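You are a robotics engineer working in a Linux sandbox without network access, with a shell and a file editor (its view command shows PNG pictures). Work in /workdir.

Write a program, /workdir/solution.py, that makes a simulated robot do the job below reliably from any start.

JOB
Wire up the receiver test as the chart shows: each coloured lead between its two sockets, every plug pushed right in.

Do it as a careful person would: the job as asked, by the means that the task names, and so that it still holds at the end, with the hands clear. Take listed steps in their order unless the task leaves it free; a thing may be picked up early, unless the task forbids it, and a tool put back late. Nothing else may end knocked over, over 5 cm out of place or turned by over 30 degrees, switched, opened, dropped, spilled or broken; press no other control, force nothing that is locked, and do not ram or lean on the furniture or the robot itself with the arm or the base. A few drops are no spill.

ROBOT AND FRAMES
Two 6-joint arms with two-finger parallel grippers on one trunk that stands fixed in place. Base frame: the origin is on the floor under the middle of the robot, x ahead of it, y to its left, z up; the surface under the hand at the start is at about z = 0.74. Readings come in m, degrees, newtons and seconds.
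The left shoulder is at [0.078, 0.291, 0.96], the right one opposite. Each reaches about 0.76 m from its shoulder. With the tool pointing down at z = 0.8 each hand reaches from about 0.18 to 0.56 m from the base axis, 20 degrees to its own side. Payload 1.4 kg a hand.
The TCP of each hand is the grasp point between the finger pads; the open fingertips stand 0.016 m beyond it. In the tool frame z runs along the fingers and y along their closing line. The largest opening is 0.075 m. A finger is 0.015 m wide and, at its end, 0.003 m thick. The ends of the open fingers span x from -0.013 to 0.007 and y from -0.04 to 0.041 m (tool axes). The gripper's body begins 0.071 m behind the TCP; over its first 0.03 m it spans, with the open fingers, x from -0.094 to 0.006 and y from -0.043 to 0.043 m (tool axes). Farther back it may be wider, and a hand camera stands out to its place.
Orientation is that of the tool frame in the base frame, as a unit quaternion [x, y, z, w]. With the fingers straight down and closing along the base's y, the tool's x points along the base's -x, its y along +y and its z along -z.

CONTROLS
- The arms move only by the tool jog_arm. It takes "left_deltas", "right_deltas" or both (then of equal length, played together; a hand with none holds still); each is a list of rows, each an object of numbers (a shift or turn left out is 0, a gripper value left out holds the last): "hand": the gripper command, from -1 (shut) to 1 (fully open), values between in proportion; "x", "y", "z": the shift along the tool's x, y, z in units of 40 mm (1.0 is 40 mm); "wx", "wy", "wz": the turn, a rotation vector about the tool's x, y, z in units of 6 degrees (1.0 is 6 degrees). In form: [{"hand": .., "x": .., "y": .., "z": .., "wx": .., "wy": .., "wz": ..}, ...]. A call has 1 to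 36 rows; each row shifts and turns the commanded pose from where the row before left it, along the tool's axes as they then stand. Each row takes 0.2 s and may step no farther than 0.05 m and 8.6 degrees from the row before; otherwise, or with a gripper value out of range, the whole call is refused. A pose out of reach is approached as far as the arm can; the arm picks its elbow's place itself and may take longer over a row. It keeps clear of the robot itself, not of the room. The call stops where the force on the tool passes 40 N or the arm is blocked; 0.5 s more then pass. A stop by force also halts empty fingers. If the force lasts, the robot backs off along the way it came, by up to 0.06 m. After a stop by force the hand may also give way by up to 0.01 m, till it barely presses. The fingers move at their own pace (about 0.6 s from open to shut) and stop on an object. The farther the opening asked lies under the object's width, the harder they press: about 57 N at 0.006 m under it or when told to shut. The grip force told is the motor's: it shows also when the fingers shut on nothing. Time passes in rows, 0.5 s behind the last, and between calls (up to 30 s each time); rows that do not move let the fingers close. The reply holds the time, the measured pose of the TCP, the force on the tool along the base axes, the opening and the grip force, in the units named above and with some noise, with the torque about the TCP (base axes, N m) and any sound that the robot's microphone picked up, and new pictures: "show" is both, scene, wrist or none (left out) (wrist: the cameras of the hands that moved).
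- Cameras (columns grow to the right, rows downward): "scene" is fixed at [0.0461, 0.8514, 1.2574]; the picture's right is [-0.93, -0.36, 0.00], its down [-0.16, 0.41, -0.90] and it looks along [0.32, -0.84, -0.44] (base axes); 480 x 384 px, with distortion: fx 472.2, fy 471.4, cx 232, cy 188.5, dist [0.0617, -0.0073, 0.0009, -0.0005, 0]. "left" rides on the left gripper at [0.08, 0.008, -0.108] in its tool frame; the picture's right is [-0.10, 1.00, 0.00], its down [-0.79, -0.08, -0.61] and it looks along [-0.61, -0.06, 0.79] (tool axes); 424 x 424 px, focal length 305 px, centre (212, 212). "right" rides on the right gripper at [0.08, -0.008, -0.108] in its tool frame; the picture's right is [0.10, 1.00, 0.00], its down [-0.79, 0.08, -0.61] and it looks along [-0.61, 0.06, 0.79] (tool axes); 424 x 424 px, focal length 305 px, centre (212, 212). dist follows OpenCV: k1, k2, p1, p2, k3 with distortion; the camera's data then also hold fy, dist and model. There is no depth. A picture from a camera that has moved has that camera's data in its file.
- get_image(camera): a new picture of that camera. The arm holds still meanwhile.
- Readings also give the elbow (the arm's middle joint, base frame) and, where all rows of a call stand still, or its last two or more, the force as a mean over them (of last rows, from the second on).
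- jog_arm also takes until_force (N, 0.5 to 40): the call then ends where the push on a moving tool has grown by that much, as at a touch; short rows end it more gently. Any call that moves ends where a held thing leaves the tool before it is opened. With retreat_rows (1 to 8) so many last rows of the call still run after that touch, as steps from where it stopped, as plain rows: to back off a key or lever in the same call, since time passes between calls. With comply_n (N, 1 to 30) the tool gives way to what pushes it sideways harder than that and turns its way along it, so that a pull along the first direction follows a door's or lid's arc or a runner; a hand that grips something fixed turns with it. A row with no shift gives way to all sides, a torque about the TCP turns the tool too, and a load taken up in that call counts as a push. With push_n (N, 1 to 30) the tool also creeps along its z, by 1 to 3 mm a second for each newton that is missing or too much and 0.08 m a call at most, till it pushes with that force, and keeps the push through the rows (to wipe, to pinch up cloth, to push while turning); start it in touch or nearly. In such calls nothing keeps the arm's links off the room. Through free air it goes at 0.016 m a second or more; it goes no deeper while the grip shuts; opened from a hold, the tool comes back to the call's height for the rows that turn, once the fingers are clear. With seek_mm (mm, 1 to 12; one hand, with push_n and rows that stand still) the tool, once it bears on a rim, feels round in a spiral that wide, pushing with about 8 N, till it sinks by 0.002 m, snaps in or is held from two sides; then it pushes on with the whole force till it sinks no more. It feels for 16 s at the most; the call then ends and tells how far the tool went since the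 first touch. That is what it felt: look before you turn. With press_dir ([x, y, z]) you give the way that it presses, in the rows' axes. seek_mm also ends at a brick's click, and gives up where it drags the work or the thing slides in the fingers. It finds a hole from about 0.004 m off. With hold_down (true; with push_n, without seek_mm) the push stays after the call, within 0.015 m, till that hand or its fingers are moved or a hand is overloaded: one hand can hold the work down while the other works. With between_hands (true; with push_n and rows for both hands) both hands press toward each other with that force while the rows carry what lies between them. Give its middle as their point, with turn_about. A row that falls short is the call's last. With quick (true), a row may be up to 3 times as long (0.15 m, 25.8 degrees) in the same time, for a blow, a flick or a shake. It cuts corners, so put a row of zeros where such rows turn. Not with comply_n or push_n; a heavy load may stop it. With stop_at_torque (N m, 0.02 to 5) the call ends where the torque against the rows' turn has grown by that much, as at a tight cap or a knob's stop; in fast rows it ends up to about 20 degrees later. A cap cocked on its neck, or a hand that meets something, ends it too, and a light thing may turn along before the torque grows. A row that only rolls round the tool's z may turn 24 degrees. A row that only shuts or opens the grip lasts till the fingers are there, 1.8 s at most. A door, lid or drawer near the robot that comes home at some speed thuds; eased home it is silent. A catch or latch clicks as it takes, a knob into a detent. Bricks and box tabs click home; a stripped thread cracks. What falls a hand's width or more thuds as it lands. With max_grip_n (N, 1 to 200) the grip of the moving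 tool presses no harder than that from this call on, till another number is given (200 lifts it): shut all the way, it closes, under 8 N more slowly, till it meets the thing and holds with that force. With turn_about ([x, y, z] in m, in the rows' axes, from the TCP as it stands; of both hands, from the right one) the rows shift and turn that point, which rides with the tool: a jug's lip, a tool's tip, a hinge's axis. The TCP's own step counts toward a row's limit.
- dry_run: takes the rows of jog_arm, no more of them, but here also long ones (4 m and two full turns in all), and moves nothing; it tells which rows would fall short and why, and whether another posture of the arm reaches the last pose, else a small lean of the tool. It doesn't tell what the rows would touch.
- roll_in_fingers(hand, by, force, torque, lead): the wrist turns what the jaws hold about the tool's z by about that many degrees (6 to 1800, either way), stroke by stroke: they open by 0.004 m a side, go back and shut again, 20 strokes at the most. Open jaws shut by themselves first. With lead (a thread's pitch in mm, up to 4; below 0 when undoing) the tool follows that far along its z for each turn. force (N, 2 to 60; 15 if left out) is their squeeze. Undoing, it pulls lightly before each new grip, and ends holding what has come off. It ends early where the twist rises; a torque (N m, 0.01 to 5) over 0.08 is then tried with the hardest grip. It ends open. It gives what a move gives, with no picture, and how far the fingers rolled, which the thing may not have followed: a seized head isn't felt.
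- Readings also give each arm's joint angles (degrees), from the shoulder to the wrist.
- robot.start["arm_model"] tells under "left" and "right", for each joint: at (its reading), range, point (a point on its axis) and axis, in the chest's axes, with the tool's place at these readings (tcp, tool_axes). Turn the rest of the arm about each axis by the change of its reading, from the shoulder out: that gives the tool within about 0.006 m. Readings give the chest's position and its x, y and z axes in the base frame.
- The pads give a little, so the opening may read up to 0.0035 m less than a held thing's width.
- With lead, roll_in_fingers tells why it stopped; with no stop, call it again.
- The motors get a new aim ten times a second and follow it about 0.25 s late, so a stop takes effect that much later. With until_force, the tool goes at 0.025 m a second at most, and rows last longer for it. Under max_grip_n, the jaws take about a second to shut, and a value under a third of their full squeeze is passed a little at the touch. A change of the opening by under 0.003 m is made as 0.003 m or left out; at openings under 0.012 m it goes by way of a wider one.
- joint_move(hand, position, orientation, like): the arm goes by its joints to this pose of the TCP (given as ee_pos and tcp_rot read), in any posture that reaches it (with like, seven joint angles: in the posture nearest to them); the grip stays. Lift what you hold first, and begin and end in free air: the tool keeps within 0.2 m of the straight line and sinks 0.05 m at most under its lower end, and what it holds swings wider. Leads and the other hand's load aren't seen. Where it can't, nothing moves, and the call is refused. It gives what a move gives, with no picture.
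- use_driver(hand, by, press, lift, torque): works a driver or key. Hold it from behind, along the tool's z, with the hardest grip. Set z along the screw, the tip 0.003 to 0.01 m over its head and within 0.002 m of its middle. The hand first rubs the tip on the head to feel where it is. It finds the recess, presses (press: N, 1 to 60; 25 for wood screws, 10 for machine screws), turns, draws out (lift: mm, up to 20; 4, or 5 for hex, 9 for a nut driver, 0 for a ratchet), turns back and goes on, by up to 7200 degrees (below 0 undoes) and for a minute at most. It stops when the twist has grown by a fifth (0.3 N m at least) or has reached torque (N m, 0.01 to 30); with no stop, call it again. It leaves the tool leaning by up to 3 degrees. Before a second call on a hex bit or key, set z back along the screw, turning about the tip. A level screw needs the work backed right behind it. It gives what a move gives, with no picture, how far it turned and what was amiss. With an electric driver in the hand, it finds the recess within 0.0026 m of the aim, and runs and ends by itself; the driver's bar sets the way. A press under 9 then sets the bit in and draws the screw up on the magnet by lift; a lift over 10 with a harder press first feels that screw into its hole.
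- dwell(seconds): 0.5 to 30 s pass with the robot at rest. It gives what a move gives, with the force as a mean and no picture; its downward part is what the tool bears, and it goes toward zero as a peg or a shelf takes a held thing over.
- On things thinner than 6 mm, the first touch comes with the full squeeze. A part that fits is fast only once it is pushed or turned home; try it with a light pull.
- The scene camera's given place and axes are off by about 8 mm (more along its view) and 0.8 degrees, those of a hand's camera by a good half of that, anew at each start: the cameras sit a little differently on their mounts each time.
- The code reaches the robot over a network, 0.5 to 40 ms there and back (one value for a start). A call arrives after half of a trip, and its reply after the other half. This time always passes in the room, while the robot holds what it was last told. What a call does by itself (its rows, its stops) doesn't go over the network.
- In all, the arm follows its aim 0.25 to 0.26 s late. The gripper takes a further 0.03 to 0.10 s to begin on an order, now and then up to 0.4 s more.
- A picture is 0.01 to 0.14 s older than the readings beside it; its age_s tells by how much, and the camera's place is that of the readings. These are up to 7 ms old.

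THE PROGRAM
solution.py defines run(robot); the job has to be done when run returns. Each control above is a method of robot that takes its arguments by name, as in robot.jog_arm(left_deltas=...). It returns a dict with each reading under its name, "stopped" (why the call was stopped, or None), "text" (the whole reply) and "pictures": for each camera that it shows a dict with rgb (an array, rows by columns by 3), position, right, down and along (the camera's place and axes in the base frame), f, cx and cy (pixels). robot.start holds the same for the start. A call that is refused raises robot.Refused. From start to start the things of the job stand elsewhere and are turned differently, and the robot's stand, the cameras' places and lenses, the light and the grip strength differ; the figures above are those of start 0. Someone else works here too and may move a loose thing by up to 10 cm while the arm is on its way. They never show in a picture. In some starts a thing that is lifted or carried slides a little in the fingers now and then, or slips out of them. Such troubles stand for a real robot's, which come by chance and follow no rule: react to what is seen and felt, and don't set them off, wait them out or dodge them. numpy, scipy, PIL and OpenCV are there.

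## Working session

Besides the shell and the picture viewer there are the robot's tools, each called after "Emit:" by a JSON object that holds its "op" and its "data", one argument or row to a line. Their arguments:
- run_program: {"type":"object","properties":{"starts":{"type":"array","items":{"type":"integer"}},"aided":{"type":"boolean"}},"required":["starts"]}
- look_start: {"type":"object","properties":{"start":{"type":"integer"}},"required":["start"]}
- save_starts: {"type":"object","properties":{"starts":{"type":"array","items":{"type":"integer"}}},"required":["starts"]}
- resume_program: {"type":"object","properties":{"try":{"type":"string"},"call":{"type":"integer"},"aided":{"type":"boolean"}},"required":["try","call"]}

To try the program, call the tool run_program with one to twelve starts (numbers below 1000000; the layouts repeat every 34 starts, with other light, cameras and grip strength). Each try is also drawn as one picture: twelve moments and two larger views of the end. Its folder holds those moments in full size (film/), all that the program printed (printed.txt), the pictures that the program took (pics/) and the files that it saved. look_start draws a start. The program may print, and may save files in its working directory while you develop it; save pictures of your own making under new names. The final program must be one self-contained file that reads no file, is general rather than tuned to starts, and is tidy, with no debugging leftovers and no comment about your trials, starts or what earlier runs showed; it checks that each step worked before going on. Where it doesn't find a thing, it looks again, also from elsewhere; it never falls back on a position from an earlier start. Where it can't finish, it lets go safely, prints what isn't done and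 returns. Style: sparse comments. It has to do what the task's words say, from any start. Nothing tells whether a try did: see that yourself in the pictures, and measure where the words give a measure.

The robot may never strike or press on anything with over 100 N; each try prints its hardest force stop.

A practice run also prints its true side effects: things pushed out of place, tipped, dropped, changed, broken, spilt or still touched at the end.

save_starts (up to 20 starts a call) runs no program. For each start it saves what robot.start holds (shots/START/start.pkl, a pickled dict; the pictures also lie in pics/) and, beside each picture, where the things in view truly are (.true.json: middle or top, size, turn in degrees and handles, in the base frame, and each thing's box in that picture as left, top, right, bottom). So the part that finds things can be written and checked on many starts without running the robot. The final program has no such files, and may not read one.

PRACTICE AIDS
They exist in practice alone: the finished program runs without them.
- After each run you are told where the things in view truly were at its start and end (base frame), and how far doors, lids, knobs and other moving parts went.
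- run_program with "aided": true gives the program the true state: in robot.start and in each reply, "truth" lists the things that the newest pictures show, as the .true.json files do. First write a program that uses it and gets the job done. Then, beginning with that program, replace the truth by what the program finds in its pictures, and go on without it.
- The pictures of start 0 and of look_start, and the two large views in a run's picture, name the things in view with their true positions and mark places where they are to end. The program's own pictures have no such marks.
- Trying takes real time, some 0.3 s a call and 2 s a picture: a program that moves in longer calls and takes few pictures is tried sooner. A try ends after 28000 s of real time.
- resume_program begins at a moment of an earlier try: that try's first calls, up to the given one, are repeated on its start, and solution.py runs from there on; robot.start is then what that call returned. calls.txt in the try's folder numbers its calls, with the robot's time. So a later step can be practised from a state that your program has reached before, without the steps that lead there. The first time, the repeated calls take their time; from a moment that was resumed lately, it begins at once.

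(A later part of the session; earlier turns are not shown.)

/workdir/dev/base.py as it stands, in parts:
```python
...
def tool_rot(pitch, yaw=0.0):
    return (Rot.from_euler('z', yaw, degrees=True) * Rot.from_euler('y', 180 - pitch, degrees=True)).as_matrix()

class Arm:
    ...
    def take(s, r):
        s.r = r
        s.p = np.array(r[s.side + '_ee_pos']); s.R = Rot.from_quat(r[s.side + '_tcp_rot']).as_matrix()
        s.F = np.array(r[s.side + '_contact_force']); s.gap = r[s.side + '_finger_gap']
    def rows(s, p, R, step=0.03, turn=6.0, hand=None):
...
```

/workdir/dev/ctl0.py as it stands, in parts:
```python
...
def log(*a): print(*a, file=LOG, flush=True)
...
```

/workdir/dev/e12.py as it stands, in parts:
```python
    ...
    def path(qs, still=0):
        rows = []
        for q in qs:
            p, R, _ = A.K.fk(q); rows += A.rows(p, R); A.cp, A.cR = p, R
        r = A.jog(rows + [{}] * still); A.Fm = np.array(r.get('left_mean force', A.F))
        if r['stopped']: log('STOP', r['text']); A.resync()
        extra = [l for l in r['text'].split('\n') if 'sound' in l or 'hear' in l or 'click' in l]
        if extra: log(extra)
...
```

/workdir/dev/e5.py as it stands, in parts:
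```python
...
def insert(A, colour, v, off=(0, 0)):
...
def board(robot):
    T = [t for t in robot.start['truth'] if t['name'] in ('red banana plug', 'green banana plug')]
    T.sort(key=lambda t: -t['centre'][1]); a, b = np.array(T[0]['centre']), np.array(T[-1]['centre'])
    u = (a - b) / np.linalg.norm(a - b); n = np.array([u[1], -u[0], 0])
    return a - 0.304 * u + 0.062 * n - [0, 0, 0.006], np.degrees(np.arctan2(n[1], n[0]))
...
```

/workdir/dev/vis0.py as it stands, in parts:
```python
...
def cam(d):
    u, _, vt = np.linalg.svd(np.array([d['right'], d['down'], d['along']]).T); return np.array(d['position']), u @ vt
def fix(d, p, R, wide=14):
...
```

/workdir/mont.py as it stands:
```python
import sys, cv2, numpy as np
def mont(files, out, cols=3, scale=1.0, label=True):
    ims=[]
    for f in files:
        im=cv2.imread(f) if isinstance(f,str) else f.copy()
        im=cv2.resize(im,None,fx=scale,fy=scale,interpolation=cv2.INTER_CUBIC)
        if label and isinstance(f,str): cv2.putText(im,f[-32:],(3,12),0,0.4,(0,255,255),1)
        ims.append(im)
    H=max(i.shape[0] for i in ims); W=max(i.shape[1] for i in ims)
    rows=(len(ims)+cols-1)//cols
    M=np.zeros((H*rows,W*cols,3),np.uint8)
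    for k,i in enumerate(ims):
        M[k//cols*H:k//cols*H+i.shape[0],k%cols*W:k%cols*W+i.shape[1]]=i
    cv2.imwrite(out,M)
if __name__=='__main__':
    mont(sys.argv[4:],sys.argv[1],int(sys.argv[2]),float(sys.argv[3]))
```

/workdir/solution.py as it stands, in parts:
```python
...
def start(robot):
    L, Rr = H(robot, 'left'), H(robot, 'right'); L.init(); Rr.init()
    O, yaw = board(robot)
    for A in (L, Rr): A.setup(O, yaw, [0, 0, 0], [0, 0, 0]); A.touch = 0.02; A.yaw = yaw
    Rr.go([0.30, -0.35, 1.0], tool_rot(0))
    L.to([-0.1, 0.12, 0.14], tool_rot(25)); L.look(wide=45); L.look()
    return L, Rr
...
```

```bash
cd /workdir; head -5 runs/015_start8/log.txt; grep "^RES\|STOP" runs/015_start8/log.txt | cut -c1-200; grep "^S stir" runs/015_start8/log.txt | cut -c1-90
```

```text
look 0  131 tcp [-0.0591  0.1912  0.0638] dp [ 1.9368 -1.1452 -6.8833] dR [-3.16  4.4   1.  ]
rel [ 20.27     1.3885 -11.8167]
C [[ 6.8709 -0.5509  4.3694]
 [-0.5509  4.7866 -0.3198]
 [ 4.3694 -0.3198  3.7876]]
RES 0 [ 0.     -0.0721  0.9974] -29.5 -28.5
RES 1 [ 0.     -0.0721  0.9974] -29.1 -28.0
RES 2 [ 0.     -0.0721  0.9974] -27.8 -26.4
RES 0 [ 0.     -0.5982  1.9085] -29.0 -27.7
RES 1 [ 0.     -0.5982  1.9085] -28.9 -27.7
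RES 2 [ 0.     -0.5982  1.9085] -29.0 -27.6
RES 0 [ 0.      1.1709 -2.7621] -25.9 -23.0
RES 1 [ 0.      1.1709 -2.7621] -25.4 -23.0
RES 2 [ 0.      1.1709 -2.7621] -27.0 -24.2
RES 0 [0.     3.3519 2.1828] -28.6 -27.9
RES 1 [0.     3.3519 2.1828] -28.3 -27.4
RES 2 [0.     3.3519 2.1828] -28.4 -27.2
RES 0 [ 0.     -0.8098 -0.5867] -27.8 -25.4
RES 1 [ 0.     -0.8098 -0.5867] -28.0 -27.2
RES 2 [ 0.     -0.8098 -0.5867] -26.6 -23.3
RES 0 [ 0.     -0.2732 -1.9813] -26.0 -22.5
RES 1 [ 0.     -0.2732 -1.9813] -25.5 -22.7
RES 2 [ 0.     -0.2732 -1.9813] -26.1 -22.6
RES 0 [0.     1.1427 2.7738] -28.4 -27.0
RES 1 [0.     1.1427 2.7738] -27.7 -26.8
RES 2 [0.     1.1427 2.7738] -27.9 -27.2
RES 0 [0.     3.7625 1.3578] -28.2 -26.7
RES 1 [0.     3.7625 1.3578] -28.0 -26.6
RES 2 [0.     3.7625 1.3578] -27.9 -26.7
RES 0 [ 0.     -0.1554  0.9879] -28.0 -26.9
RES 1 [ 0.     -0.1554  0.9879] -27.6 -26.4
RES 2 [ 0.     -0.1554  0.9879] -27.7 -26.7
RES 0 [ 0.     -1.1022 -1.6688] -26.3 -23.0
RES 1 [ 0.     -1.1022 -1.6688] -27.7 -26.7
RES 2 [ 0.     -1.1022 -1.6688] -26.3 -25.2
RES 0 [ 0.     -2.7754 -1.139 ] -28.0 -26.5
RES 1 [ 0.     -2.7754 -1.139 ] -27.3 -25.8
RES 2 [ 0.     -2.7754 -1.139 ] -27.8 -26.5
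RES 0 [0.     2.3514 3.2359] -27.7 -26.5
RES 1 [0.     2.3514 3.2359] -27.2 -26.3
RES 2 [0.     2.3514 3.2359] -27.7 -26.7
S stir [-29.5 191.7  55. ] [-29.8 191.5  55. ] -89.0 90 [-1.8  0.4 -0.8] pitch [-0.  -0.3 
S stir [-29.1 191.2  56.7] [-29.8 192.5  57. ] -89.0 90 [-4.9  0.2  0.2] pitch [ 0.1 -0.6 
S stir [-27.8 190.9  52.8] [-27.8 191.4  53. ] -89.0 90 [-0.5 -0.6 -2.1] pitch [ 0.3 -0.5 
S stir [-29.  189.3  54.7] [-29.9 188.5  55. ] -89.0 90 [-2.3 -0.2  0.1] pitch [-0.1 -0.3 
S stir [-28.9 190.3  56.1] [-29.8 189.5  56. ] -89.0 90 [-3.6 -0.3  0.6] pitch [-0.  -0.6 
S stir [-29.  188.7  54.4] [-29.9 188.5  54. ] -89.0 90 [-1.4 -0.4  0.3] pitch [-0.1 -0.4 
S stir [-25.9 192.4  51.6] [-25.8 191.4  52. ] -89.0 91 [-0.6 -0.2 -1. ] pitch [ 0.2 -1.  
S stir [-25.4 190.7  51.9] [-25.8 191.4  52. ] -89.0 90 [-1.9  0.5 -2.4] pitch [-0.2 -0.9 
S stir [-27.  191.7  51.9] [-26.8 191.4  52. ] -89.0 90 [-1.4 -0.1 -0.4] pitch [-0.2 -0.9 
S stir [-28.6 194.7  56.9] [-28.8 194.5  57. ] -89.0 90 [-0.2  0.4 -0.2] pitch [-0.1 -0.3 
S stir [-28.3 195.2  56.8] [-28.7 195.5  57. ] -89.0 90 [-3.  -0.3  0.6] pitch [ 0.1 -0.4 
S stir [-28.4 193.2  56.2] [-28.8 193.5  56. ] -89.0 90 [-2.   0.   0.1] pitch [-0.1 -0.2 
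S stir [-27.8 189.7  53.4] [-27.8 191.4  53. ] -89.0 90 [-0.5 -0.1 -0.9] pitch [ 0.3 -0.6 
S stir [-28.  189.3  53.8] [-28.9 188.5  54. ] -90.0 90 [-5.2 -0.8  0.4] pitch [-0.1 -0.7 
S stir [-26.6 191.3  52.8] [-26.8 191.4  53. ] -89.0 90 [-2.1  0.1 -1.1] pitch [ 0.4 -0.7 
S stir [-26.  191.7  52.1] [-25.8 191.4  52. ] -89.0 90 [ 0.1  0.5 -1.2] pitch [ 0.2 -0.9 
S stir [-25.5 191.1  52.4] [-25.8 191.4  52. ] -89.0 90 [-1.2  0.  -1.6] pitch [ 0.1 -1.  
S stir [-26.1 190.9  52.6] [-25.8 191.4  52. ] -89.0 90 [ 0.3  0.2 -1.5] pitch [ 0.2 -0.9 
S stir [-28.4 190.9  56.7] [-28.8 190.5  57. ] -89.0 90 [-2.4  0.1 -1.3] pitch [-0.2 -0.8 
S stir [-27.7 192.   58.2] [-28.8 191.5  58. ] -89.0 90 [-3.4 -0.3 -0.7] pitch [-0.  -0.6 
S stir [-27.9 191.5  56.2] [-28.8 190.5  56. ] -90.0 90 [-1.5 -0.3 -1. ] pitch [-0.4 -0.7 
S stir [-28.2 194.8  55.4] [-28.8 194.5  55. ] -89.0 90 [-2.5 -0.3 -0.3] pitch [-0.  -0.6 
S stir [-28.  194.1  56.5] [-28.8 192.5  57. ] -89.0 90 [-2.4 -0.4  0.7] pitch [-0.2 -0.9 
S stir [-27.9 194.7  56.4] [-28.8 193.5  57. ] -89.0 90 [-1.7  0.7  0.5] pitch [-0.2 -0.8 
S stir [-28.  190.8  55.5] [-27.8 191.4  56. ] -89.0 90 [-1.9  0.2  0.5] pitch [-0.3 -0.7 
S stir [-27.6 190.5  54.8] [-27.8 189.4  55. ] -89.0 90 [-2.3 -0.9 -0.5] pitch [-0.4 -0.8 
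S stir [-27.7 191.8  54.5] [-27.8 191.4  54. ] -89.0 90 [-2.7  0.4  0.8] pitch [-0.1 -0.8 
S stir [-26.3 190.4  52.6] [-26.8 191.4  53. ] -89.0 90 [-1.5  0.2  0.1] pitch [ 0.  -1.1 
S stir [-27.7 190.6  54.3] [-27.8 191.4  54. ] -89.0 90 [-4.1  0.6  0.1] pitch [-0.1 -0.9 
S stir [-26.3 190.3  52.9] [-26.8 191.4  53. ] -89.0 90 [-1.5 -0.1 -1.4] pitch [ 0.2 -0.9 
S stir [-28.  188.5  55.1] [-27.9 188.4  55. ] -89.0 90 [-1.  -0.2 -1.1] pitch [-0.4 -0.9 
S stir [-27.3 189.7  54. ] [-27.8 190.4  53. ] -89.0 90 [-1.4  0.7 -1.9] pitch [ 0.2 -1.  
S stir [-27.8 188.9  54.4] [-27.9 188.4  54. ] -89.0 90 [-2.6 -0.7  0.2] pitch [-0.1 -1.1 
S stir [-27.7 193.3  59. ] [-27.8 192.4  59. ] -89.0 90 [-2.1 -0.4 -0.2] pitch [-0.4 -1.1 
S stir [-27.2 193.8  59.4] [-27.8 193.4  59. ] -89.0 90 [-2.   0.1 -0.4] pitch [-0.1 -1.  
S stir [-27.7 193.9  57. ] [-27.8 194.4  57. ] -89.0 90 [-1.3  0.2 -0.8] pitch [-0.2 -0.9 
```

```bash
cd /workdir/dev
mkdir -p ../src; cd ../src; cat > a_geo.py <<'E'
"""Wires up the receiver test.

Board frame: origin on the mat under the middle of the socket row, x into the panels, y to the left, z up.
Plug frame: origin in the middle of the plug, x towards the pin.
"""
import itertools

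import cv2
import numpy as np
from scipy.ndimage import map_coordinates
from scipy.spatial.transform import Rotation

MAT_HEIGHT = 0.75
SOCKET_Z, SOCKET_RADIUS = 0.052, 0.007
SOCKET_Y = np.array([0.232, 0.192, 0.144, 0.104, 0.064, 0.024, -0.024, -0.064, -0.104, -0.144, -0.192, -0.232])
BOX_Y = (0.252, 0.084, -0.084, -0.252)
PLUG_HALF, PLUG_REAR, PLUG_FRONT, PIN_TIP = 0.006, -0.017, 0.013, 0.029


def turn(axis, degrees):
    return Rotation.from_euler(axis, degrees, degrees=True).as_matrix()


def rotvec(R):
    return Rotation.from_matrix(R).as_rotvec()


def pose(p, R=np.eye(3)):
    T = np.eye(4)
    T[:3, :3], T[:3, 3] = R, p
    return T


def place(T, X):
    return np.asarray(X) @ T[:3, :3].T + T[:3, 3]


def shifted(T, d):
    return pose(d) @ T


def about(pivot, step):
    """The motion that turns by step[3:] about the pivot and shifts by step[:3]."""
    R = Rotation.from_rotvec(step[3:]).as_matrix()
    return pose(pivot - R @ pivot + step[:3], R)


def unit(v):
    return v / np.linalg.norm(v, axis=-1, keepdims=True)


def upright(M):
    u, _, vt = np.linalg.svd(M)
    return u @ vt


def heading(T):
    return np.degrees(np.arctan2(T[1, 0], T[0, 0]))


def wrap(degrees):
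    return (degrees + 180) % 360 - 180


def hand_pose(p, pitch, yaw=0.0):
    """Fingers down, leaning forward by pitch."""
    return pose(p, turn('z', yaw) @ turn('y', 180 - pitch))


inv = np.linalg.inv
E
cat > b_view.py <<'E'


class View:
    """A wrist picture; T is the camera's pose, in the base frame until it is fixed on the board."""

    def __init__(self, picture):
        self.rgb = np.asarray(picture['rgb'])[..., :3]
        self.log = np.log(cv2.GaussianBlur(self.rgb.astype(np.float32), (0, 0), 0.7) + 10)
        self.f, self.centre = picture['f'], np.array([picture['cx'], picture['cy']]) - 0.5
        self.size = np.array(self.rgb.shape[1::-1])
        self.T = pose(picture['position'], upright(np.array([picture[k] for k in ('right', 'down', 'along')]).T))
        self.hidden = np.zeros(self.rgb.shape[:2], np.uint8)

    def project(self, X):
        c = (np.asarray(X) - self.T[:3, 3]) @ self.T[:3, :3]
        return c[..., :2] / np.maximum(c[..., 2:], 1e-3) * self.f + self.centre

    def on_plane(self, uv, axis, level):
        uv = np.asarray(uv, float)
        rays = np.concatenate([(uv - self.centre) / self.f, np.ones_like(uv[..., :1])], -1) @ self.T[:3, :3].T
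        reach = (level - self.T[axis, 3]) / (rays[..., axis:axis + 1] + 1e-12)
        return self.T[:3, 3] + rays * np.where(reach > 0, reach, 100)

    def lookup(self, image, uv):
        u, v = np.moveaxis(np.clip(np.round(uv), 0, self.size - 1).astype(int), -1, 0)
        return image[v, u]

    def sees(self, uv, margin=2):
        return ((uv >= margin) & (uv <= self.size - 1 - margin)).all(-1) & (self.lookup(self.hidden, uv) == 0)

    def edges(self, X, outward):
        """Picture points and normals of outline points; outward holds each one's tangent and outer side."""
        uv = self.project(X)
        t, o = (self.project(X + 1e-4 * outward[:, k]) - uv for k in (0, 1))
        n = unit(t[:, ::-1] * [1, -1] + 1e-12)
        return uv, n * np.sign((n * o).sum(1))[:, None]


def best_shift(view, image, uv, n, reach, cap=0.1):
    """The shift in pixels that lays an outline on the picture's edges."""
    gy, gx = np.gradient(cv2.GaussianBlur(image, (0, 0), 1.0))
    steps = np.arange(-reach, reach + 1, 2)
    shifts = np.stack(np.meshgrid(steps, steps), -1).reshape(-1, 2)
    at = uv + shifts[:, None]
    rise = view.lookup(gx, at) * n[:, 0] + view.lookup(gy, at) * n[:, 1]
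    score = (np.clip(rise, -cap / 2, cap) * view.sees(at)).sum(1)
    return shifts[np.argmax(score * (1 - 0.15 * (shifts ** 2).sum(1) / reach ** 2))]


def align(layers, outline, T, pivot, sigma, reaches, start=None, floor=0.03):
    """Fits an object's pose T so that its outline lies where each (view, image) layer rises outward.

    Returns the pose and, for the last view, the outline points that found their edge, and how many were in sight.
    """
    step = np.zeros(6) if start is None else np.array(start, float)
    for reach in reaches:
        found = []
        offsets = np.arange(-reach - 0.5, reach + 0.51, 0.25)
        moved = about(pivot, step) @ T
        for view, image in layers:
            X, outward = outline(view, moved)
            uv, n = view.edges(X, outward)
            seen = view.sees(uv, reach + 1)
            X, uv, n = X[seen], uv[seen], n[seen]
            at = uv[:, None] + n[:, None] * offsets[:, None]
            rise = 4 * np.gradient(map_coordinates(image, [at[..., 1], at[..., 0]], order=3, mode='nearest'), axis=1)
            peak = (rise * (1 - 0.3 * (offsets / reach) ** 2)).argmax(1) if reach > 2 else rise.argmax(1)
            good = (peak > 0) & (peak < len(offsets) - 1) & (rise.max(1, initial=0) > floor)
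            found.append((view, place(inv(moved), X[good]), (uv + n * offsets[peak][:, None])[good], n[good]))
        for _ in range(3):
            H, b = np.diag(1 / np.square(sigma)), -step / np.square(sigma)
            for view, local, target, n in found:
                X = place(about(pivot, step) @ T, local)
                c = (X - view.T[:3, 3]) @ view.T[:3, :3]
                g = np.c_[n, -(n * c[:, :2]).sum(1) / c[:, 2]] * (view.f / c[:, 2:]) @ view.T[:3, :3].T
                J = np.c_[g, np.cross(X - pivot - step[:3], g)]
                miss = ((target - view.project(X)) * n).sum(1)
                weight = 1 / (1 + (3.5 * miss / reach) ** 2) ** 2
                H, b = H + J.T @ (J * weight[:, None]), b + J.T @ (weight * miss)
            step = step + np.linalg.solve(H, b)
    return about(pivot, step) @ T, local[np.abs(miss) < 0.7], int(seen.sum())


def panel_edges():
    X, normals = [], []
    for y, a in itertools.product(SOCKET_Y, np.arange(16) * np.pi / 8):
        n = np.array([0, np.cos(a), np.sin(a)])
        X.append([0, y, SOCKET_Z] + SOCKET_RADIUS * n)
        normals.append(n)
    for y, side in itertools.product(BOX_Y, (-1, 1)):
        X += [[0, y + t, 0.0445 + side * 0.0387] for t in np.linspace(-0.07, 0.07, 24)]
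        X += [[0, y + side * 0.075, z] for z in np.linspace(0.012, 0.078, 12)]
        normals += [[0, 0, -side]] * 24 + [[0, -side, 0]] * 12
    normals = np.array(normals, float)
    return np.array(X, float), np.stack([np.cross(normals, [1, 0, 0]), normals], 1)


PANEL = panel_edges()
E
cat > ../dev/lib.py <<'E'
import json, pickle, glob, sys, os
sys.path.insert(0,'/workdir')
from mont import mont
for f in sorted(glob.glob('/workdir/src/[a-y]_*.py')): exec(compile(open(f).read(), f, 'exec'))
np.set_printoptions(precision=4, suppress=True, linewidth=170)
def load(f):
    f=f.replace('.png','')
    d=json.load(open(f+'.json')); d['rgb']=cv2.imread(f+'.png')[:,:,::-1].copy(); return d
def draw(view, pts=(), scale=2, gamma=1.0):
    im=cv2.resize((255*(view.rgb[:,:,::-1]/255.)**gamma).astype(np.uint8),None,fx=scale,fy=scale,interpolation=cv2.INTER_CUBIC)
    for uv,col in pts:
        for u,v in np.reshape(uv,(-1,2)):
            if abs(u)<2000 and abs(v)<2000: cv2.circle(im,(int((u+.5)*scale*16-8),int((v+.5)*scale*16-8)),12,col,-1,cv2.LINE_AA,4)
    return im
E
cd ../dev; cat > t5.py <<'E'
exec(open('lib.py').read())
for f in ['../runs/010_start8/left_001.pkl','../runs/010_start8/left_002.pkl','../runs/010_start8/left_016.pkl','../runs/013_start8/left_005.pkl','../runs/014_start8/left_003.pkl','../runs/014_start8/left_004.pkl']:
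    D=pickle.load(open(f,'rb')); v=View(D['pic']); v.T=pose(*D['cam']); v.hidden[320:]=1
    out=lambda sel:(lambda view,T:(place(T,PANEL[0][sel]),PANEL[1][sel]@T[:3,:3].T))
    T,g,n=align([(v,v.log[...,0])],out(slice(None)),np.eye(4),v.T[:3,3],[.01]*3+[.04]*3,(3,2,1.5))
    v.T=inv(T)@v.T; print(f,len(g),n,v.T[:3,3]*1000)
    for y in BOX_Y:
        sel=np.abs(PANEL[0][:,1]-y)<.08
        T,g,n=align([(v,v.log[...,0])],out(sel),np.eye(4),np.array([0,y,0.]),[.005,.005,1e-5,1e-5,1e-5,.03],(3,2,1.5))
        if len(g)>15: print('   ',y,len(g),n,(place(T,[0,y,0])-[0,y,0])*1000,heading(T).round(2))
E
python3 t5.py
```

```text
../runs/010_start8/left_001.pkl 259 281 [-212.4066  127.3003  205.8142]
    0.252 62 80 [ 0.0283 -0.0915  0.    ] 0.04
    0.084 132 136 [-0.0711  0.0598  0.0001] -0.06
    -0.084 65 65 [0.0042 0.0587 0.    ] -0.05
../runs/010_start8/left_002.pkl 230 250 [-203.4414   93.358   144.898 ]
    0.252 44 46 [-0.043  -0.0318  0.    ] 0.06
    0.084 121 136 [-0.0247  0.0248  0.    ] 0.02
    -0.084 67 68 [0.0174 0.0279 0.    ] 0.03
../runs/010_start8/left_016.pkl 262 302 [-183.2271  127.0055  291.0746]
    0.252 95 96 [ 0.1794 -0.2904 -0.    ] 0.4
    0.084 118 136 [-0.2137  0.26    0.    ] 0.04
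    -0.084 68 70 [ 0.0844 -0.0704  0.    ] -0.04
../runs/013_start8/left_005.pkl 248 303 [-183.7065  129.9317  291.5146]
    0.252 91 96 [ 0.2198 -0.1448 -0.    ] 0.34
    0.084 109 136 [-0.1864  0.2903  0.    ] 0.09
    -0.084 68 71 [ 0.0293 -0.0796  0.    ] -0.08
../runs/014_start8/left_003.pkl 168 186 [-173.8348  198.8102  146.6669]
    0.252 80 90 [ 0.1223 -0.1546  0.    ] 0.36
    0.084 92 96 [-0.0876  0.1925  0.0001] -0.01
../runs/014_start8/left_004.pkl 245 304 [-183.4032  127.6839  294.5352]
    0.252 88 95 [ 0.1615 -0.1095 -0.    ] 0.3
    0.084 109 136 [-0.1607  0.4342  0.    ] 0.03
    -0.084 71 73 [-0.0006 -0.1     0.    ] -0.14
```

```bash
cd /workdir/dev
cat > e13.py <<'E'
V0 = dict(red=(.304, .246), yellow=(.194, .136), black=(.084, .026), blue=(-.026, -.084), green=(-.136, -.194), white=(-.246, -.304))
def truth_board(T):
    P, V = [], []
    for c, v in V0.items():
        t = sorted({tuple(t['centre']) for t in T if t['name'] == c + ' banana plug'}, key=lambda t: -t[1])
        if len(t) == 2: P += t; V += v
    a = np.polyfit(V, np.array(P)[:, :2], 1); u = a[0] / np.linalg.norm(a[0]); n = np.array([u[1], -u[0]])
    return np.r_[a[1] + 0.062 * n, 0.75], np.degrees(np.arctan2(n[1], n[0]))
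def run(robot):
    L, Rr = Arm(robot, 'left'), Arm(robot, 'right'); out = []; T = list(robot.start['truth'])
    def both(tag, pl, pr, pitch, yaw=0, hand=1, shoot=True):
        R = tool_rot(pitch, yaw)
        a, b = L.rows(np.array(pl), R, 0.04, 8, hand), Rr.rows(np.array(pr), R, 0.04, 8, hand); n = max(len(a), len(b))
        r = robot.jog_arm(left_deltas=a + [{}] * (n - len(a)), right_deltas=b + [{}] * (n - len(b)))
        for A, p in ((L, pl), (Rr, pr)):
            A.take(r); A.cp, A.cR = np.array(p), R
            if r['stopped'] or A.side + ' hand out of reach' in r['text']: A.cp, A.cR = A.p, A.R; print(tag, A.side, 'short')
            if shoot:
                g = robot.get_image(camera=A.side); T.extend(g['truth'])
                out.append(dict(tag=tag, side=A.side, pic=g['pictures'][A.side], r={k: v for k, v in r.items() if k != 'pictures'}))
    both('up', [*L.p[:2], max(L.p[2], 0.98)], [*Rr.p[:2], max(Rr.p[2], 0.98)], 0, shoot=False)
    both('far', [0.31, 0.13, 0.94], [0.31, -0.13, 0.94], 42)
    O, yaw = truth_board(T); B = Rot.from_euler('z', yaw, degrees=True).as_matrix()
    W = lambda x, y, z: O + B @ [x, y, z]
    both('chart', W(-0.04, 0.1, 0.2), W(-0.04, -0.1, 0.2), 55, yaw)
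    both('survey', W(-0.11, 0.15, 0.16), W(-0.11, -0.15, 0.16), 0, yaw, -0.4)
    x = max(-0.09, 0.335 - O[0])
    both('pre1', W(x, 0.084, 0.065), W(x, -0.246, 0.065), 38, yaw, -0.4)
    both('pre2', W(x, 0.304, 0.095), W(x, -0.136, 0.095), 38, yaw, -0.4)
    pickle.dump(dict(O=O, yaw=yaw, out=out, model=robot.start['arm_model'], chest=[robot.start['chest position'], robot.start['chest axes']]), open('data.pkl', 'wb'))
E
cat base.py e13.py > ../solution.py
```

```text
(no output)
```

Emit:
{"op": "run_program", "data": {
  "starts": [1,3,5,7,9,12,14,18,21,25,30,33],
  "aided": true
}}

```text
start 1: the program ran to its end; ended at 9 s after 16 calls; force stops 0; side effects: none; picture: runs/016_start1/film.png
truly, at the start (base frame, m): red test lead middle [0.292, 0.201, 0.753]; red banana plug middle [0.38, 0.229, 0.756], turned -91.0 degrees; red banana plug middle [0.379, 0.171, 0.756], turned -91.0 degrees; black test lead middle [0.288, -0.019, 0.753]; black banana plug middle [0.376, 0.009, 0.756], turned -91.0 degrees; black banana plug middle [0.375, -0.049, 0.756], turned -91.0 degrees; yellow test lead middle [0.29, 0.091, 0.753]; yellow banana plug middle [0.378, 0.119, 0.756], turned -91.0 degrees; yellow banana plug middle [0.377, 0.061, 0.756], turned -91.0 degrees; green test lead middle [0.284, -0.239, 0.753]; green banana plug middle [0.372, -0.211, 0.756], turned -91.0 degrees; green banana plug middle [0.371, -0.269, 0.756], turned -91.0 degrees; blue test lead middle [0.286, -0.129, 0.753]; blue banana plug middle [0.374, -0.101, 0.756], turned -91.0 degrees; blue banana plug middle [0.373, -0.159, 0.756], turned -91.0 degrees; white test lead middle [0.282, -0.349, 0.753]
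truly, at the end (base frame, m): red test lead middle [0.292, 0.201, 0.753]; red banana plug middle [0.38, 0.229, 0.756], turned -91.0 degrees; red banana plug middle [0.379, 0.171, 0.756], turned -91.0 degrees; black test lead middle [0.288, -0.019, 0.753]; black banana plug middle [0.376, 0.009, 0.756], turned -91.0 degrees; black banana plug middle [0.375, -0.049, 0.756], turned -91.0 degrees; yellow test lead middle [0.29, 0.091, 0.753]; yellow banana plug middle [0.378, 0.119, 0.756], turned -91.0 degrees; yellow banana plug middle [0.377, 0.061, 0.756], turned -91.0 degrees; green test lead middle [0.284, -0.239, 0.753]; green banana plug middle [0.372, -0.211, 0.756], turned -91.0 degrees; green banana plug middle [0.371, -0.269, 0.756], turned -91.0 degrees; blue test lead middle [0.286, -0.129, 0.753]; blue banana plug middle [0.374, -0.101, 0.756], turned -91.0 degrees; blue banana plug middle [0.373, -0.159, 0.756], turned -91.0 degrees; white test lead middle [0.282, -0.349, 0.753]

start 3: the program ran to its end; ended at 9 s after 16 calls; force stops 0; side effects: none; picture: runs/016_start3/film.png
truly, at the start (base frame, m): red test lead middle [0.281, 0.297, 0.753]; red banana plug middle [0.37, 0.321, 0.756], turned -93.0 degrees; red banana plug middle [0.366, 0.263, 0.756], turned -93.0 degrees; black test lead middle [0.268, 0.077, 0.753]; black banana plug middle [0.357, 0.101, 0.756], turned -93.0 degrees; black banana plug middle [0.354, 0.043, 0.756], turned -93.0 degrees; yellow test lead middle [0.274, 0.187, 0.753]; yellow banana plug middle [0.363, 0.211, 0.756], turned -93.0 degrees; yellow banana plug middle [0.36, 0.153, 0.756], turned -93.0 degrees; green test lead middle [0.256, -0.142, 0.753]; green banana plug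 middle [0.345, -0.118, 0.756], turned -93.0 degrees; green banana plug middle [0.342, -0.176, 0.756], turned -93.0 degrees; blue test lead middle [0.262, -0.033, 0.753]; blue banana plug middle [0.351, -0.008, 0.756], turned -93.0 degrees; blue banana plug middle [0.348, -0.066, 0.756], turned -93.0 degrees; white test lead middle [0.25, -0.252, 0.753]
truly, at the end (base frame, m): red test lead middle [0.281, 0.297, 0.753]; red banana plug middle [0.37, 0.321, 0.756], turned -93.0 degrees; red banana plug middle [0.366, 0.263, 0.756], turned -93.0 degrees; black test lead middle [0.268, 0.077, 0.753]; black banana plug middle [0.357, 0.101, 0.756], turned -93.0 degrees; black banana plug middle [0.354, 0.043, 0.756], turned -93.0 degrees; yellow test lead middle [0.274, 0.187, 0.753]; yellow banana plug middle [0.363, 0.211, 0.756], turned -93.0 degrees; yellow banana plug middle [0.36, 0.153, 0.756], turned -93.0 degrees; green test lead middle [0.256, -0.142, 0.753]; green banana plug middle [0.345, -0.118, 0.756], turned -93.0 degrees; green banana plug middle [0.342, -0.176, 0.756], turned -93.0 degrees; blue test lead middle [0.262, -0.033, 0.753]; blue banana plug middle [0.351, -0.008, 0.756], turned -93.0 degrees; blue banana plug middle [0.348, -0.066, 0.756], turned -93.0 degrees; white test lead middle [0.25, -0.252, 0.753]

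start 5: the program ran to its end; ended at 9 s after 16 calls; force stops 0; side effects: none; picture: runs/016_start5/film.png
truly, at the start (base frame, m): red test lead middle [0.284, 0.214, 0.753]; red banana plug middle [0.371, 0.243, 0.756], turned -90.0 degrees; red banana plug middle [0.371, 0.185, 0.756], turned -90.0 degrees; black test lead middle [0.284, -0.006, 0.753]; black banana plug middle [0.372, 0.023, 0.756], turned -90.0 degrees; black banana plug middle [0.372, -0.035, 0.756], turned -90.0 degrees; yellow test lead middle [0.284, 0.104, 0.753]; yellow banana plug middle [0.371, 0.133, 0.756], turned -90.0 degrees; yellow banana plug middle [0.372, 0.075, 0.756], turned -90.0 degrees; green test lead middle [0.285, -0.226, 0.753]; green banana plug middle [0.373, -0.197, 0.756], turned -90.0 degrees; green banana plug middle [0.373, -0.255, 0.756], turned -90.0 degrees; blue test lead middle [0.285, -0.116, 0.753]; blue banana plug middle [0.372, -0.087, 0.756], turned -90.0 degrees; blue banana plug middle [0.373, -0.145, 0.756], turned -90.0 degrees; white test lead middle [0.286, -0.336, 0.753]
truly, at the end (base frame, m): red test lead middle [0.284, 0.214, 0.753]; red banana plug middle [0.371, 0.243, 0.756], turned -90.0 degrees; red banana plug middle [0.371, 0.185, 0.756], turned -90.0 degrees; black test lead middle [0.284, -0.006, 0.753]; black banana plug middle [0.372, 0.023, 0.756], turned -90.0 degrees; black banana plug middle [0.372, -0.035, 0.756], turned -90.0 degrees; yellow test lead middle [0.284, 0.104, 0.753]; yellow banana plug middle [0.371, 0.133, 0.756], turned -90.0 degrees; yellow banana plug middle [0.372, 0.075, 0.756], turned -90.0 degrees; green test lead middle [0.285, -0.226, 0.753]; green banana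 plug middle [0.373, -0.197, 0.756], turned -90.0 degrees; green banana plug middle [0.373, -0.255, 0.756], turned -90.0 degrees; blue test lead middle [0.285, -0.116, 0.753]; blue banana plug middle [0.372, -0.087, 0.756], turned -90.0 degrees; blue banana plug middle [0.373, -0.145, 0.756], turned -90.0 degrees; white test lead middle [0.286, -0.336, 0.753]

start 7: the program ran to its end; ended at 9 s after 16 calls; force stops 0; side effects: none; picture: runs/016_start7/film.png
truly, at the start (base frame, m): red test lead middle [0.254, 0.157, 0.753]; red banana plug middle [0.342, 0.185, 0.756], turned -91.0 degrees; red banana plug middle [0.341, 0.127, 0.756], turned -91.0 degrees; black test lead middle [0.249, -0.063, 0.753]; black banana plug middle [0.338, -0.035, 0.756], turned -91.0 degrees; black banana plug middle [0.336, -0.093, 0.756], turned -91.0 degrees; yellow test lead middle [0.252, 0.047, 0.753]; yellow banana plug middle [0.34, 0.075, 0.756], turned -91.0 degrees; yellow banana plug middle [0.339, 0.017, 0.756], turned -91.0 degrees; green test lead middle [0.245, -0.282, 0.753]; green banana plug middle [0.333, -0.255, 0.756], turned -91.0 degrees; green banana plug middle [0.332, -0.313, 0.756], turned -91.0 degrees; blue test lead middle [0.247, -0.173, 0.753]; blue banana plug middle [0.335, -0.145, 0.756], turned -91.0 degrees; blue banana plug middle [0.334, -0.203, 0.756], turned -91.0 degrees; white test lead middle [0.243, -0.392, 0.753]
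truly, at the end (base frame, m): red test lead middle [0.254, 0.157, 0.753]; red banana plug middle [0.342, 0.185, 0.756], turned -91.0 degrees; red banana plug middle [0.341, 0.127, 0.756], turned -91.0 degrees; black test lead middle [0.249, -0.063, 0.753]; black banana plug middle [0.338, -0.035, 0.756], turned -91.0 degrees; black banana plug middle [0.336, -0.093, 0.756], turned -91.0 degrees; yellow test lead middle [0.252, 0.047, 0.753]; yellow banana plug middle [0.34, 0.075, 0.756], turned -91.0 degrees; yellow banana plug middle [0.339, 0.017, 0.756], turned -91.0 degrees; green test lead middle [0.245, -0.282, 0.753]; green banana plug middle [0.333, -0.255, 0.756], turned -91.0 degrees; green banana plug middle [0.332, -0.313, 0.756], turned -91.0 degrees; blue test lead middle [0.247, -0.173, 0.753]; blue banana plug middle [0.335, -0.145, 0.756], turned -91.0 degrees; blue banana plug middle [0.334, -0.203, 0.756], turned -91.0 degrees; white test lead middle [0.243, -0.392, 0.753]

start 9: the program ran to its end; ended at 10 s after 16 calls; force stops 0; side effects: none; picture: runs/016_start9/film.png
truly, at the start (base frame, m): red test lead middle [0.348, 0.216, 0.753]; red banana plug middle [0.435, 0.246, 0.756], turned -89.0 degrees; red banana plug middle [0.435, 0.188, 0.756], turned -89.0 degrees; black test lead middle [0.35, -0.004, 0.753]; black banana plug middle [0.437, 0.026, 0.756], turned -89.0 degrees; black banana plug middle [0.438, -0.032, 0.756], turned -89.0 degrees; yellow test lead middle [0.349, 0.106, 0.753]; yellow banana plug middle [0.436, 0.136, 0.756], turned -89.0 degrees; yellow banana plug middle [0.437, 0.078, 0.756], turned -89.0 degrees; green test lead middle [0.353, -0.224, 0.753]; green banana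 plug middle [0.44, -0.194, 0.756], turned -89.0 degrees; green banana plug middle [0.441, -0.252, 0.756], turned -89.0 degrees; blue test lead middle [0.352, -0.114, 0.753]; blue banana plug middle [0.439, -0.084, 0.756], turned -89.0 degrees; blue banana plug middle [0.44, -0.142, 0.756], turned -89.0 degrees; white test lead middle [0.355, -0.334, 0.753]
truly, at the end (base frame, m): red test lead middle [0.348, 0.216, 0.753]; red banana plug middle [0.435, 0.246, 0.756], turned -89.0 degrees; red banana plug middle [0.435, 0.188, 0.756], turned -89.0 degrees; black test lead middle [0.35, -0.004, 0.753]; black banana plug middle [0.437, 0.026, 0.756], turned -89.0 degrees; black banana plug middle [0.438, -0.032, 0.756], turned -89.0 degrees; yellow test lead middle [0.349, 0.106, 0.753]; yellow banana plug middle [0.436, 0.136, 0.756], turned -89.0 degrees; yellow banana plug middle [0.437, 0.078, 0.756], turned -89.0 degrees; green test lead middle [0.353, -0.224, 0.753]; green banana plug middle [0.44, -0.194, 0.756], turned -89.0 degrees; green banana plug middle [0.441, -0.252, 0.756], turned -89.0 degrees; blue test lead middle [0.352, -0.114, 0.753]; blue banana plug middle [0.439, -0.084, 0.756], turned -89.0 degrees; blue banana plug middle [0.44, -0.142, 0.756], turned -89.0 degrees; white test lead middle [0.355, -0.334, 0.753]

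start 12: the program ran to its end; ended at 10 s after 16 calls; force stops 0; side effects: none; picture: runs/016_start12/film.png
truly, at the start (base frame, m): red test lead middle [0.295, 0.212, 0.753]; red banana plug middle [0.383, 0.24, 0.756], turned -91.0 degrees; red banana plug middle [0.382, 0.182, 0.756], turned -91.0 degrees; black test lead middle [0.293, -0.008, 0.753]; black banana plug middle [0.381, 0.02, 0.756], turned -91.0 degrees; black banana plug middle [0.38, -0.038, 0.756], turned -91.0 degrees; yellow test lead middle [0.294, 0.102, 0.753]; yellow banana plug middle [0.382, 0.13, 0.756], turned -91.0 degrees; yellow banana plug middle [0.381, 0.072, 0.756], turned -91.0 degrees; green test lead middle [0.291, -0.228, 0.753]; green banana plug middle [0.379, -0.2, 0.756], turned -91.0 degrees; green banana plug middle [0.378, -0.258, 0.756], turned -91.0 degrees; blue test lead middle [0.292, -0.118, 0.753]; blue banana plug middle [0.38, -0.09, 0.756], turned -91.0 degrees; blue banana plug middle [0.379, -0.148, 0.756], turned -91.0 degrees; white test lead middle [0.29, -0.338, 0.753]
truly, at the end (base frame, m): red test lead middle [0.295, 0.212, 0.753]; red banana plug middle [0.383, 0.24, 0.756], turned -91.0 degrees; red banana plug middle [0.382, 0.182, 0.756], turned -91.0 degrees; black test lead middle [0.293, -0.008, 0.753]; yellow test lead middle [0.294, 0.102, 0.753]; yellow banana plug middle [0.382, 0.13, 0.756], turned -91.0 degrees; green test lead middle [0.291, -0.228, 0.753]; green banana plug middle [0.379, -0.2, 0.756], turned -91.0 degrees; green banana plug middle [0.378, -0.258, 0.756], turned -91.0 degrees; blue test lead middle [0.292, -0.118, 0.753]; blue banana plug middle [0.38, -0.09, 0.756],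 turned -91.0 degrees; blue banana plug middle [0.379, -0.148, 0.756], turned -91.0 degrees; white test lead middle [0.29, -0.338, 0.753]; white banana plug middle [0.378, -0.31, 0.756], turned -91.0 degrees; white banana plug middle [0.377, -0.368, 0.756], turned -91.0 degrees; signal generator middle [0.488, 0.188, 0.8], turned -91.0 degrees

start 14: the program ran to its end; ended at 10 s after 16 calls; force stops 0; side effects: none; picture: runs/016_start14/film.png
truly, at the start (base frame, m): red test lead middle [0.337, 0.161, 0.753]; red banana plug middle [0.423, 0.193, 0.756], turned -88.0 degrees; red banana plug middle [0.425, 0.135, 0.756], turned -88.0 degrees; black test lead middle [0.344, -0.059, 0.753]; black banana plug middle [0.431, -0.027, 0.756], turned -88.0 degrees; black banana plug middle [0.433, -0.085, 0.756], turned -88.0 degrees; yellow test lead middle [0.341, 0.051, 0.753]; yellow banana plug middle [0.427, 0.083, 0.756], turned -88.0 degrees; yellow banana plug middle [0.429, 0.025, 0.756], turned -88.0 degrees; green test lead middle [0.352, -0.279, 0.753]; green banana plug middle [0.438, -0.247, 0.756], turned -88.0 degrees; green banana plug middle [0.44, -0.305, 0.756], turned -88.0 degrees; blue test lead middle [0.348, -0.169, 0.753]; blue banana plug middle [0.434, -0.137, 0.756], turned -88.0 degrees; blue banana plug middle [0.436, -0.195, 0.756], turned -88.0 degrees; white test lead middle [0.355, -0.389, 0.753]
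truly, at the end (base frame, m): red test lead middle [0.337, 0.161, 0.753]; red banana plug middle [0.423, 0.193, 0.756], turned -88.0 degrees; red banana plug middle [0.425, 0.135, 0.756], turned -88.0 degrees; black test lead middle [0.344, -0.059, 0.753]; black banana plug middle [0.431, -0.027, 0.756], turned -88.0 degrees; black banana plug middle [0.433, -0.085, 0.756], turned -88.0 degrees; yellow test lead middle [0.341, 0.051, 0.753]; yellow banana plug middle [0.427, 0.083, 0.756], turned -88.0 degrees; yellow banana plug middle [0.429, 0.025, 0.756], turned -88.0 degrees; green test lead middle [0.352, -0.279, 0.753]; green banana plug middle [0.438, -0.247, 0.756], turned -88.0 degrees; green banana plug middle [0.44, -0.305, 0.756], turned -88.0 degrees; blue test lead middle [0.348, -0.169, 0.753]; blue banana plug middle [0.434, -0.137, 0.756], turned -88.0 degrees; blue banana plug middle [0.436, -0.195, 0.756], turned -88.0 degrees; white test lead middle [0.355, -0.389, 0.753]

start 18: the program ran to its end; ended at 10 s after 16 calls; force stops 0; side effects: none; picture: runs/016_start18/film.png
truly, at the start (base frame, m): red test lead middle [0.271, 0.362, 0.753]; red banana plug middle [0.36, 0.386, 0.756], turned -93.0 degrees; red banana plug middle [0.356, 0.328, 0.756], turned -93.0 degrees; black test lead middle [0.258, 0.142, 0.753]; black banana plug middle [0.347, 0.166, 0.756], turned -93.0 degrees; black banana plug middle [0.344, 0.108, 0.756], turned -93.0 degrees; yellow test lead middle [0.265, 0.252, 0.753]; yellow banana plug middle [0.353, 0.276, 0.756], turned -93.0 degrees; yellow banana plug middle [0.35, 0.218, 0.756], turned -93.0 degrees; green test lead middle [0.246, -0.078, 0.753]; green banana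 plug middle [0.335, -0.054, 0.756], turned -93.0 degrees; green banana plug middle [0.332, -0.112, 0.756], turned -93.0 degrees; blue test lead middle [0.252, 0.032, 0.753]; blue banana plug middle [0.341, 0.056, 0.756], turned -93.0 degrees; blue banana plug middle [0.338, -0.002, 0.756], turned -93.0 degrees; white test lead middle [0.24, -0.187, 0.753]
truly, at the end (base frame, m): red test lead middle [0.271, 0.362, 0.753]; red banana plug middle [0.36, 0.386, 0.756], turned -93.0 degrees; red banana plug middle [0.356, 0.328, 0.756], turned -93.0 degrees; black test lead middle [0.258, 0.142, 0.753]; black banana plug middle [0.347, 0.166, 0.756], turned -93.0 degrees; black banana plug middle [0.344, 0.108, 0.756], turned -93.0 degrees; yellow test lead middle [0.265, 0.252, 0.753]; yellow banana plug middle [0.353, 0.276, 0.756], turned -93.0 degrees; yellow banana plug middle [0.35, 0.218, 0.756], turned -93.0 degrees; green test lead middle [0.246, -0.078, 0.753]; green banana plug middle [0.335, -0.054, 0.756], turned -93.0 degrees; green banana plug middle [0.332, -0.112, 0.756], turned -93.0 degrees; blue test lead middle [0.252, 0.032, 0.753]; blue banana plug middle [0.341, 0.056, 0.756], turned -93.0 degrees; blue banana plug middle [0.338, -0.002, 0.756], turned -93.0 degrees; white test lead middle [0.24, -0.187, 0.753]

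start 21: the program ran to its end; ended at 9 s after 16 calls; force stops 0; side effects: none; picture: runs/016_start21/film.png
truly, at the start (base frame, m): red test lead middle [0.284, 0.293, 0.753]; red banana plug middle [0.371, 0.322, 0.756], turned -90.0 degrees; red banana plug middle [0.371, 0.264, 0.756], turned -90.0 degrees; black test lead middle [0.284, 0.073, 0.753]; black banana plug middle [0.371, 0.102, 0.756], turned -90.0 degrees; black banana plug middle [0.371, 0.044, 0.756], turned -90.0 degrees; yellow test lead middle [0.284, 0.183, 0.753]; yellow banana plug middle [0.371, 0.212, 0.756], turned -90.0 degrees; yellow banana plug middle [0.371, 0.154, 0.756], turned -90.0 degrees; green test lead middle [0.283, -0.147, 0.753]; green banana plug middle [0.371, -0.118, 0.756], turned -90.0 degrees; green banana plug middle [0.371, -0.176, 0.756], turned -90.0 degrees; blue test lead middle [0.284, -0.037, 0.753]; blue banana plug middle [0.371, -0.008, 0.756], turned -90.0 degrees; blue banana plug middle [0.371, -0.066, 0.756], turned -90.0 degrees; white test lead middle [0.283, -0.257, 0.753]
truly, at the end (base frame, m): red test lead middle [0.284, 0.293, 0.753]; red banana plug middle [0.371, 0.322, 0.756], turned -90.0 degrees; red banana plug middle [0.371, 0.264, 0.756], turned -90.0 degrees; black test lead middle [0.284, 0.073, 0.753]; black banana plug middle [0.371, 0.102, 0.756], turned -90.0 degrees; black banana plug middle [0.371, 0.044, 0.756], turned -90.0 degrees; yellow test lead middle [0.284, 0.183, 0.753]; yellow banana plug middle [0.371, 0.212, 0.756], turned -90.0 degrees; yellow banana plug middle [0.371, 0.154, 0.756], turned -90.0 degrees; green test lead middle [0.283, -0.147, 0.753]; green banana plug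 middle [0.371, -0.118, 0.756], turned -90.0 degrees; green banana plug middle [0.371, -0.176, 0.756], turned -90.0 degrees; blue test lead middle [0.284, -0.037, 0.753]; blue banana plug middle [0.371, -0.008, 0.756], turned -90.0 degrees; blue banana plug middle [0.371, -0.066, 0.756], turned -90.0 degrees; white test lead middle [0.283, -0.257, 0.753]

start 25: the program ran to its end; ended at 10 s after 16 calls; force stops 0; side effects: none; picture: runs/016_start25/film.png
truly, at the start (base frame, m): red test lead middle [0.383, 0.151, 0.753]; red banana plug middle [0.471, 0.18, 0.756], turned -90.0 degrees; red banana plug middle [0.47, 0.122, 0.756], turned -90.0 degrees; black test lead middle [0.382, -0.069, 0.753]; black banana plug middle [0.47, -0.04, 0.756], turned -90.0 degrees; black banana plug middle [0.469, -0.098, 0.756], turned -90.0 degrees; yellow test lead middle [0.383, 0.041, 0.753]; yellow banana plug middle [0.47, 0.07, 0.756], turned -90.0 degrees; yellow banana plug middle [0.47, 0.012, 0.756], turned -90.0 degrees; green test lead middle [0.381, -0.289, 0.753]; green banana plug middle [0.469, -0.26, 0.756], turned -90.0 degrees; green banana plug middle [0.468, -0.318, 0.756], turned -90.0 degrees; blue test lead middle [0.382, -0.179, 0.753]; blue banana plug middle [0.469, -0.15, 0.756], turned -90.0 degrees; blue banana plug middle [0.469, -0.208, 0.756], turned -90.0 degrees; white test lead middle [0.381, -0.399, 0.753]
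truly, at the end (base frame, m): red test lead middle [0.383, 0.151, 0.753]; red banana plug middle [0.471, 0.18, 0.756], turned -90.0 degrees; red banana plug middle [0.47, 0.122, 0.756], turned -90.0 degrees; black test lead middle [0.382, -0.069, 0.753]; black banana plug middle [0.47, -0.04, 0.756], turned -90.0 degrees; black banana plug middle [0.469, -0.098, 0.756], turned -90.0 degrees; yellow test lead middle [0.383, 0.041, 0.753]; yellow banana plug middle [0.47, 0.07, 0.756], turned -90.0 degrees; green test lead middle [0.381, -0.289, 0.753]; green banana plug middle [0.469, -0.26, 0.756], turned -90.0 degrees; green banana plug middle [0.468, -0.318, 0.756], turned -90.0 degrees; blue test lead middle [0.382, -0.179, 0.753]; blue banana plug middle [0.469, -0.15, 0.756], turned -90.0 degrees; blue banana plug middle [0.469, -0.208, 0.756], turned -90.0 degrees; white test lead middle [0.381, -0.399, 0.753]; white banana plug middle [0.468, -0.37, 0.756], turned -90.0 degrees

start 30: the program ran to its end; ended at 9 s after 16 calls; force stops 0; side effects: none; picture: runs/016_start30/film.png
truly, at the start (base frame, m): red test lead middle [0.27, 0.268, 0.753]; red banana plug middle [0.358, 0.296, 0.756], turned -91.0 degrees; red banana plug middle [0.357, 0.238, 0.756], turned -91.0 degrees; black test lead middle [0.266, 0.048, 0.753]; black banana plug middle [0.354, 0.076, 0.756], turned -91.0 degrees; black banana plug middle [0.353, 0.018, 0.756], turned -91.0 degrees; yellow test lead middle [0.268, 0.158, 0.753]; yellow banana plug middle [0.356, 0.186, 0.756], turned -91.0 degrees; yellow banana plug middle [0.355, 0.128, 0.756], turned -91.0 degrees; green test lead middle [0.263, -0.172, 0.753]; green banana plug middle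 [0.351, -0.144, 0.756], turned -91.0 degrees; green banana plug middle [0.35, -0.202, 0.756], turned -91.0 degrees; blue test lead middle [0.264, -0.062, 0.753]; blue banana plug middle [0.352, -0.034, 0.756], turned -91.0 degrees; blue banana plug middle [0.351, -0.092, 0.756], turned -91.0 degrees; white test lead middle [0.261, -0.282, 0.753]
truly, at the end (base frame, m): red test lead middle [0.27, 0.268, 0.753]; red banana plug middle [0.358, 0.296, 0.756], turned -91.0 degrees; red banana plug middle [0.357, 0.238, 0.756], turned -91.0 degrees; black test lead middle [0.266, 0.048, 0.753]; black banana plug middle [0.354, 0.076, 0.756], turned -91.0 degrees; black banana plug middle [0.353, 0.018, 0.756], turned -91.0 degrees; yellow test lead middle [0.268, 0.158, 0.753]; yellow banana plug middle [0.356, 0.186, 0.756], turned -91.0 degrees; yellow banana plug middle [0.355, 0.128, 0.756], turned -91.0 degrees; green test lead middle [0.263, -0.172, 0.753]; green banana plug middle [0.351, -0.144, 0.756], turned -91.0 degrees; green banana plug middle [0.35, -0.202, 0.756], turned -91.0 degrees; blue test lead middle [0.264, -0.062, 0.753]; blue banana plug middle [0.352, -0.034, 0.756], turned -91.0 degrees; blue banana plug middle [0.351, -0.092, 0.756], turned -91.0 degrees; white test lead middle [0.261, -0.282, 0.753]

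start 33: the program ran to its end; ended at 10 s after 16 calls; force stops 0; side effects: none; picture: runs/016_start33/film.png
truly, at the start (base frame, m): red test lead middle [0.339, 0.352, 0.753]; red banana plug middle [0.426, 0.382, 0.756], turned -89.0 degrees; red banana plug middle [0.427, 0.324, 0.756], turned -89.0 degrees; black test lead middle [0.343, 0.132, 0.753]; black banana plug middle [0.43, 0.162, 0.756], turned -89.0 degrees; black banana plug middle [0.431, 0.104, 0.756], turned -89.0 degrees; yellow test lead middle [0.341, 0.242, 0.753]; yellow banana plug middle [0.428, 0.272, 0.756], turned -89.0 degrees; yellow banana plug middle [0.429, 0.214, 0.756], turned -89.0 degrees; green test lead middle [0.347, -0.088, 0.753]; green banana plug middle [0.434, -0.058, 0.756], turned -89.0 degrees; green banana plug middle [0.435, -0.116, 0.756], turned -89.0 degrees; blue test lead middle [0.345, 0.022, 0.753]; blue banana plug middle [0.432, 0.052, 0.756], turned -89.0 degrees; blue banana plug middle [0.433, -0.006, 0.756], turned -89.0 degrees; white test lead middle [0.349, -0.198, 0.753]
truly, at the end (base frame, m): red test lead middle [0.339, 0.352, 0.753]; red banana plug middle [0.426, 0.382, 0.756], turned -89.0 degrees; red banana plug middle [0.427, 0.324, 0.756], turned -89.0 degrees; black test lead middle [0.343, 0.132, 0.753]; black banana plug middle [0.43, 0.162, 0.756], turned -89.0 degrees; black banana plug middle [0.431, 0.104, 0.756], turned -89.0 degrees; yellow test lead middle [0.341, 0.242, 0.753]; yellow banana plug middle [0.428, 0.272, 0.756], turned -89.0 degrees; yellow banana plug middle [0.429, 0.214, 0.756], turned -89.0 degrees; green test lead middle [0.347, -0.088, 0.753]; green banana plug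 middle [0.434, -0.058, 0.756], turned -89.0 degrees; green banana plug middle [0.435, -0.116, 0.756], turned -89.0 degrees; blue test lead middle [0.345, 0.022, 0.753]; blue banana plug middle [0.432, 0.052, 0.756], turned -89.0 degrees; blue banana plug middle [0.433, -0.006, 0.756], turned -89.0 degrees; white test lead middle [0.349, -0.198, 0.753]
```

```bash
cd /workdir; ls runs; cat runs/016*/printed.txt | head -20
```

```text
003_start0
004_start0
005_start0
006_start0
006_start2
007_start0
008_start0
009_start0
010_start8
011_start8
012_start8
013_start8
014_start8
015_start8
016_start1
016_start12
016_start14
016_start18
016_start21
016_start25
016_start3
016_start30
016_start33
016_start5
016_start7
016_start9
```

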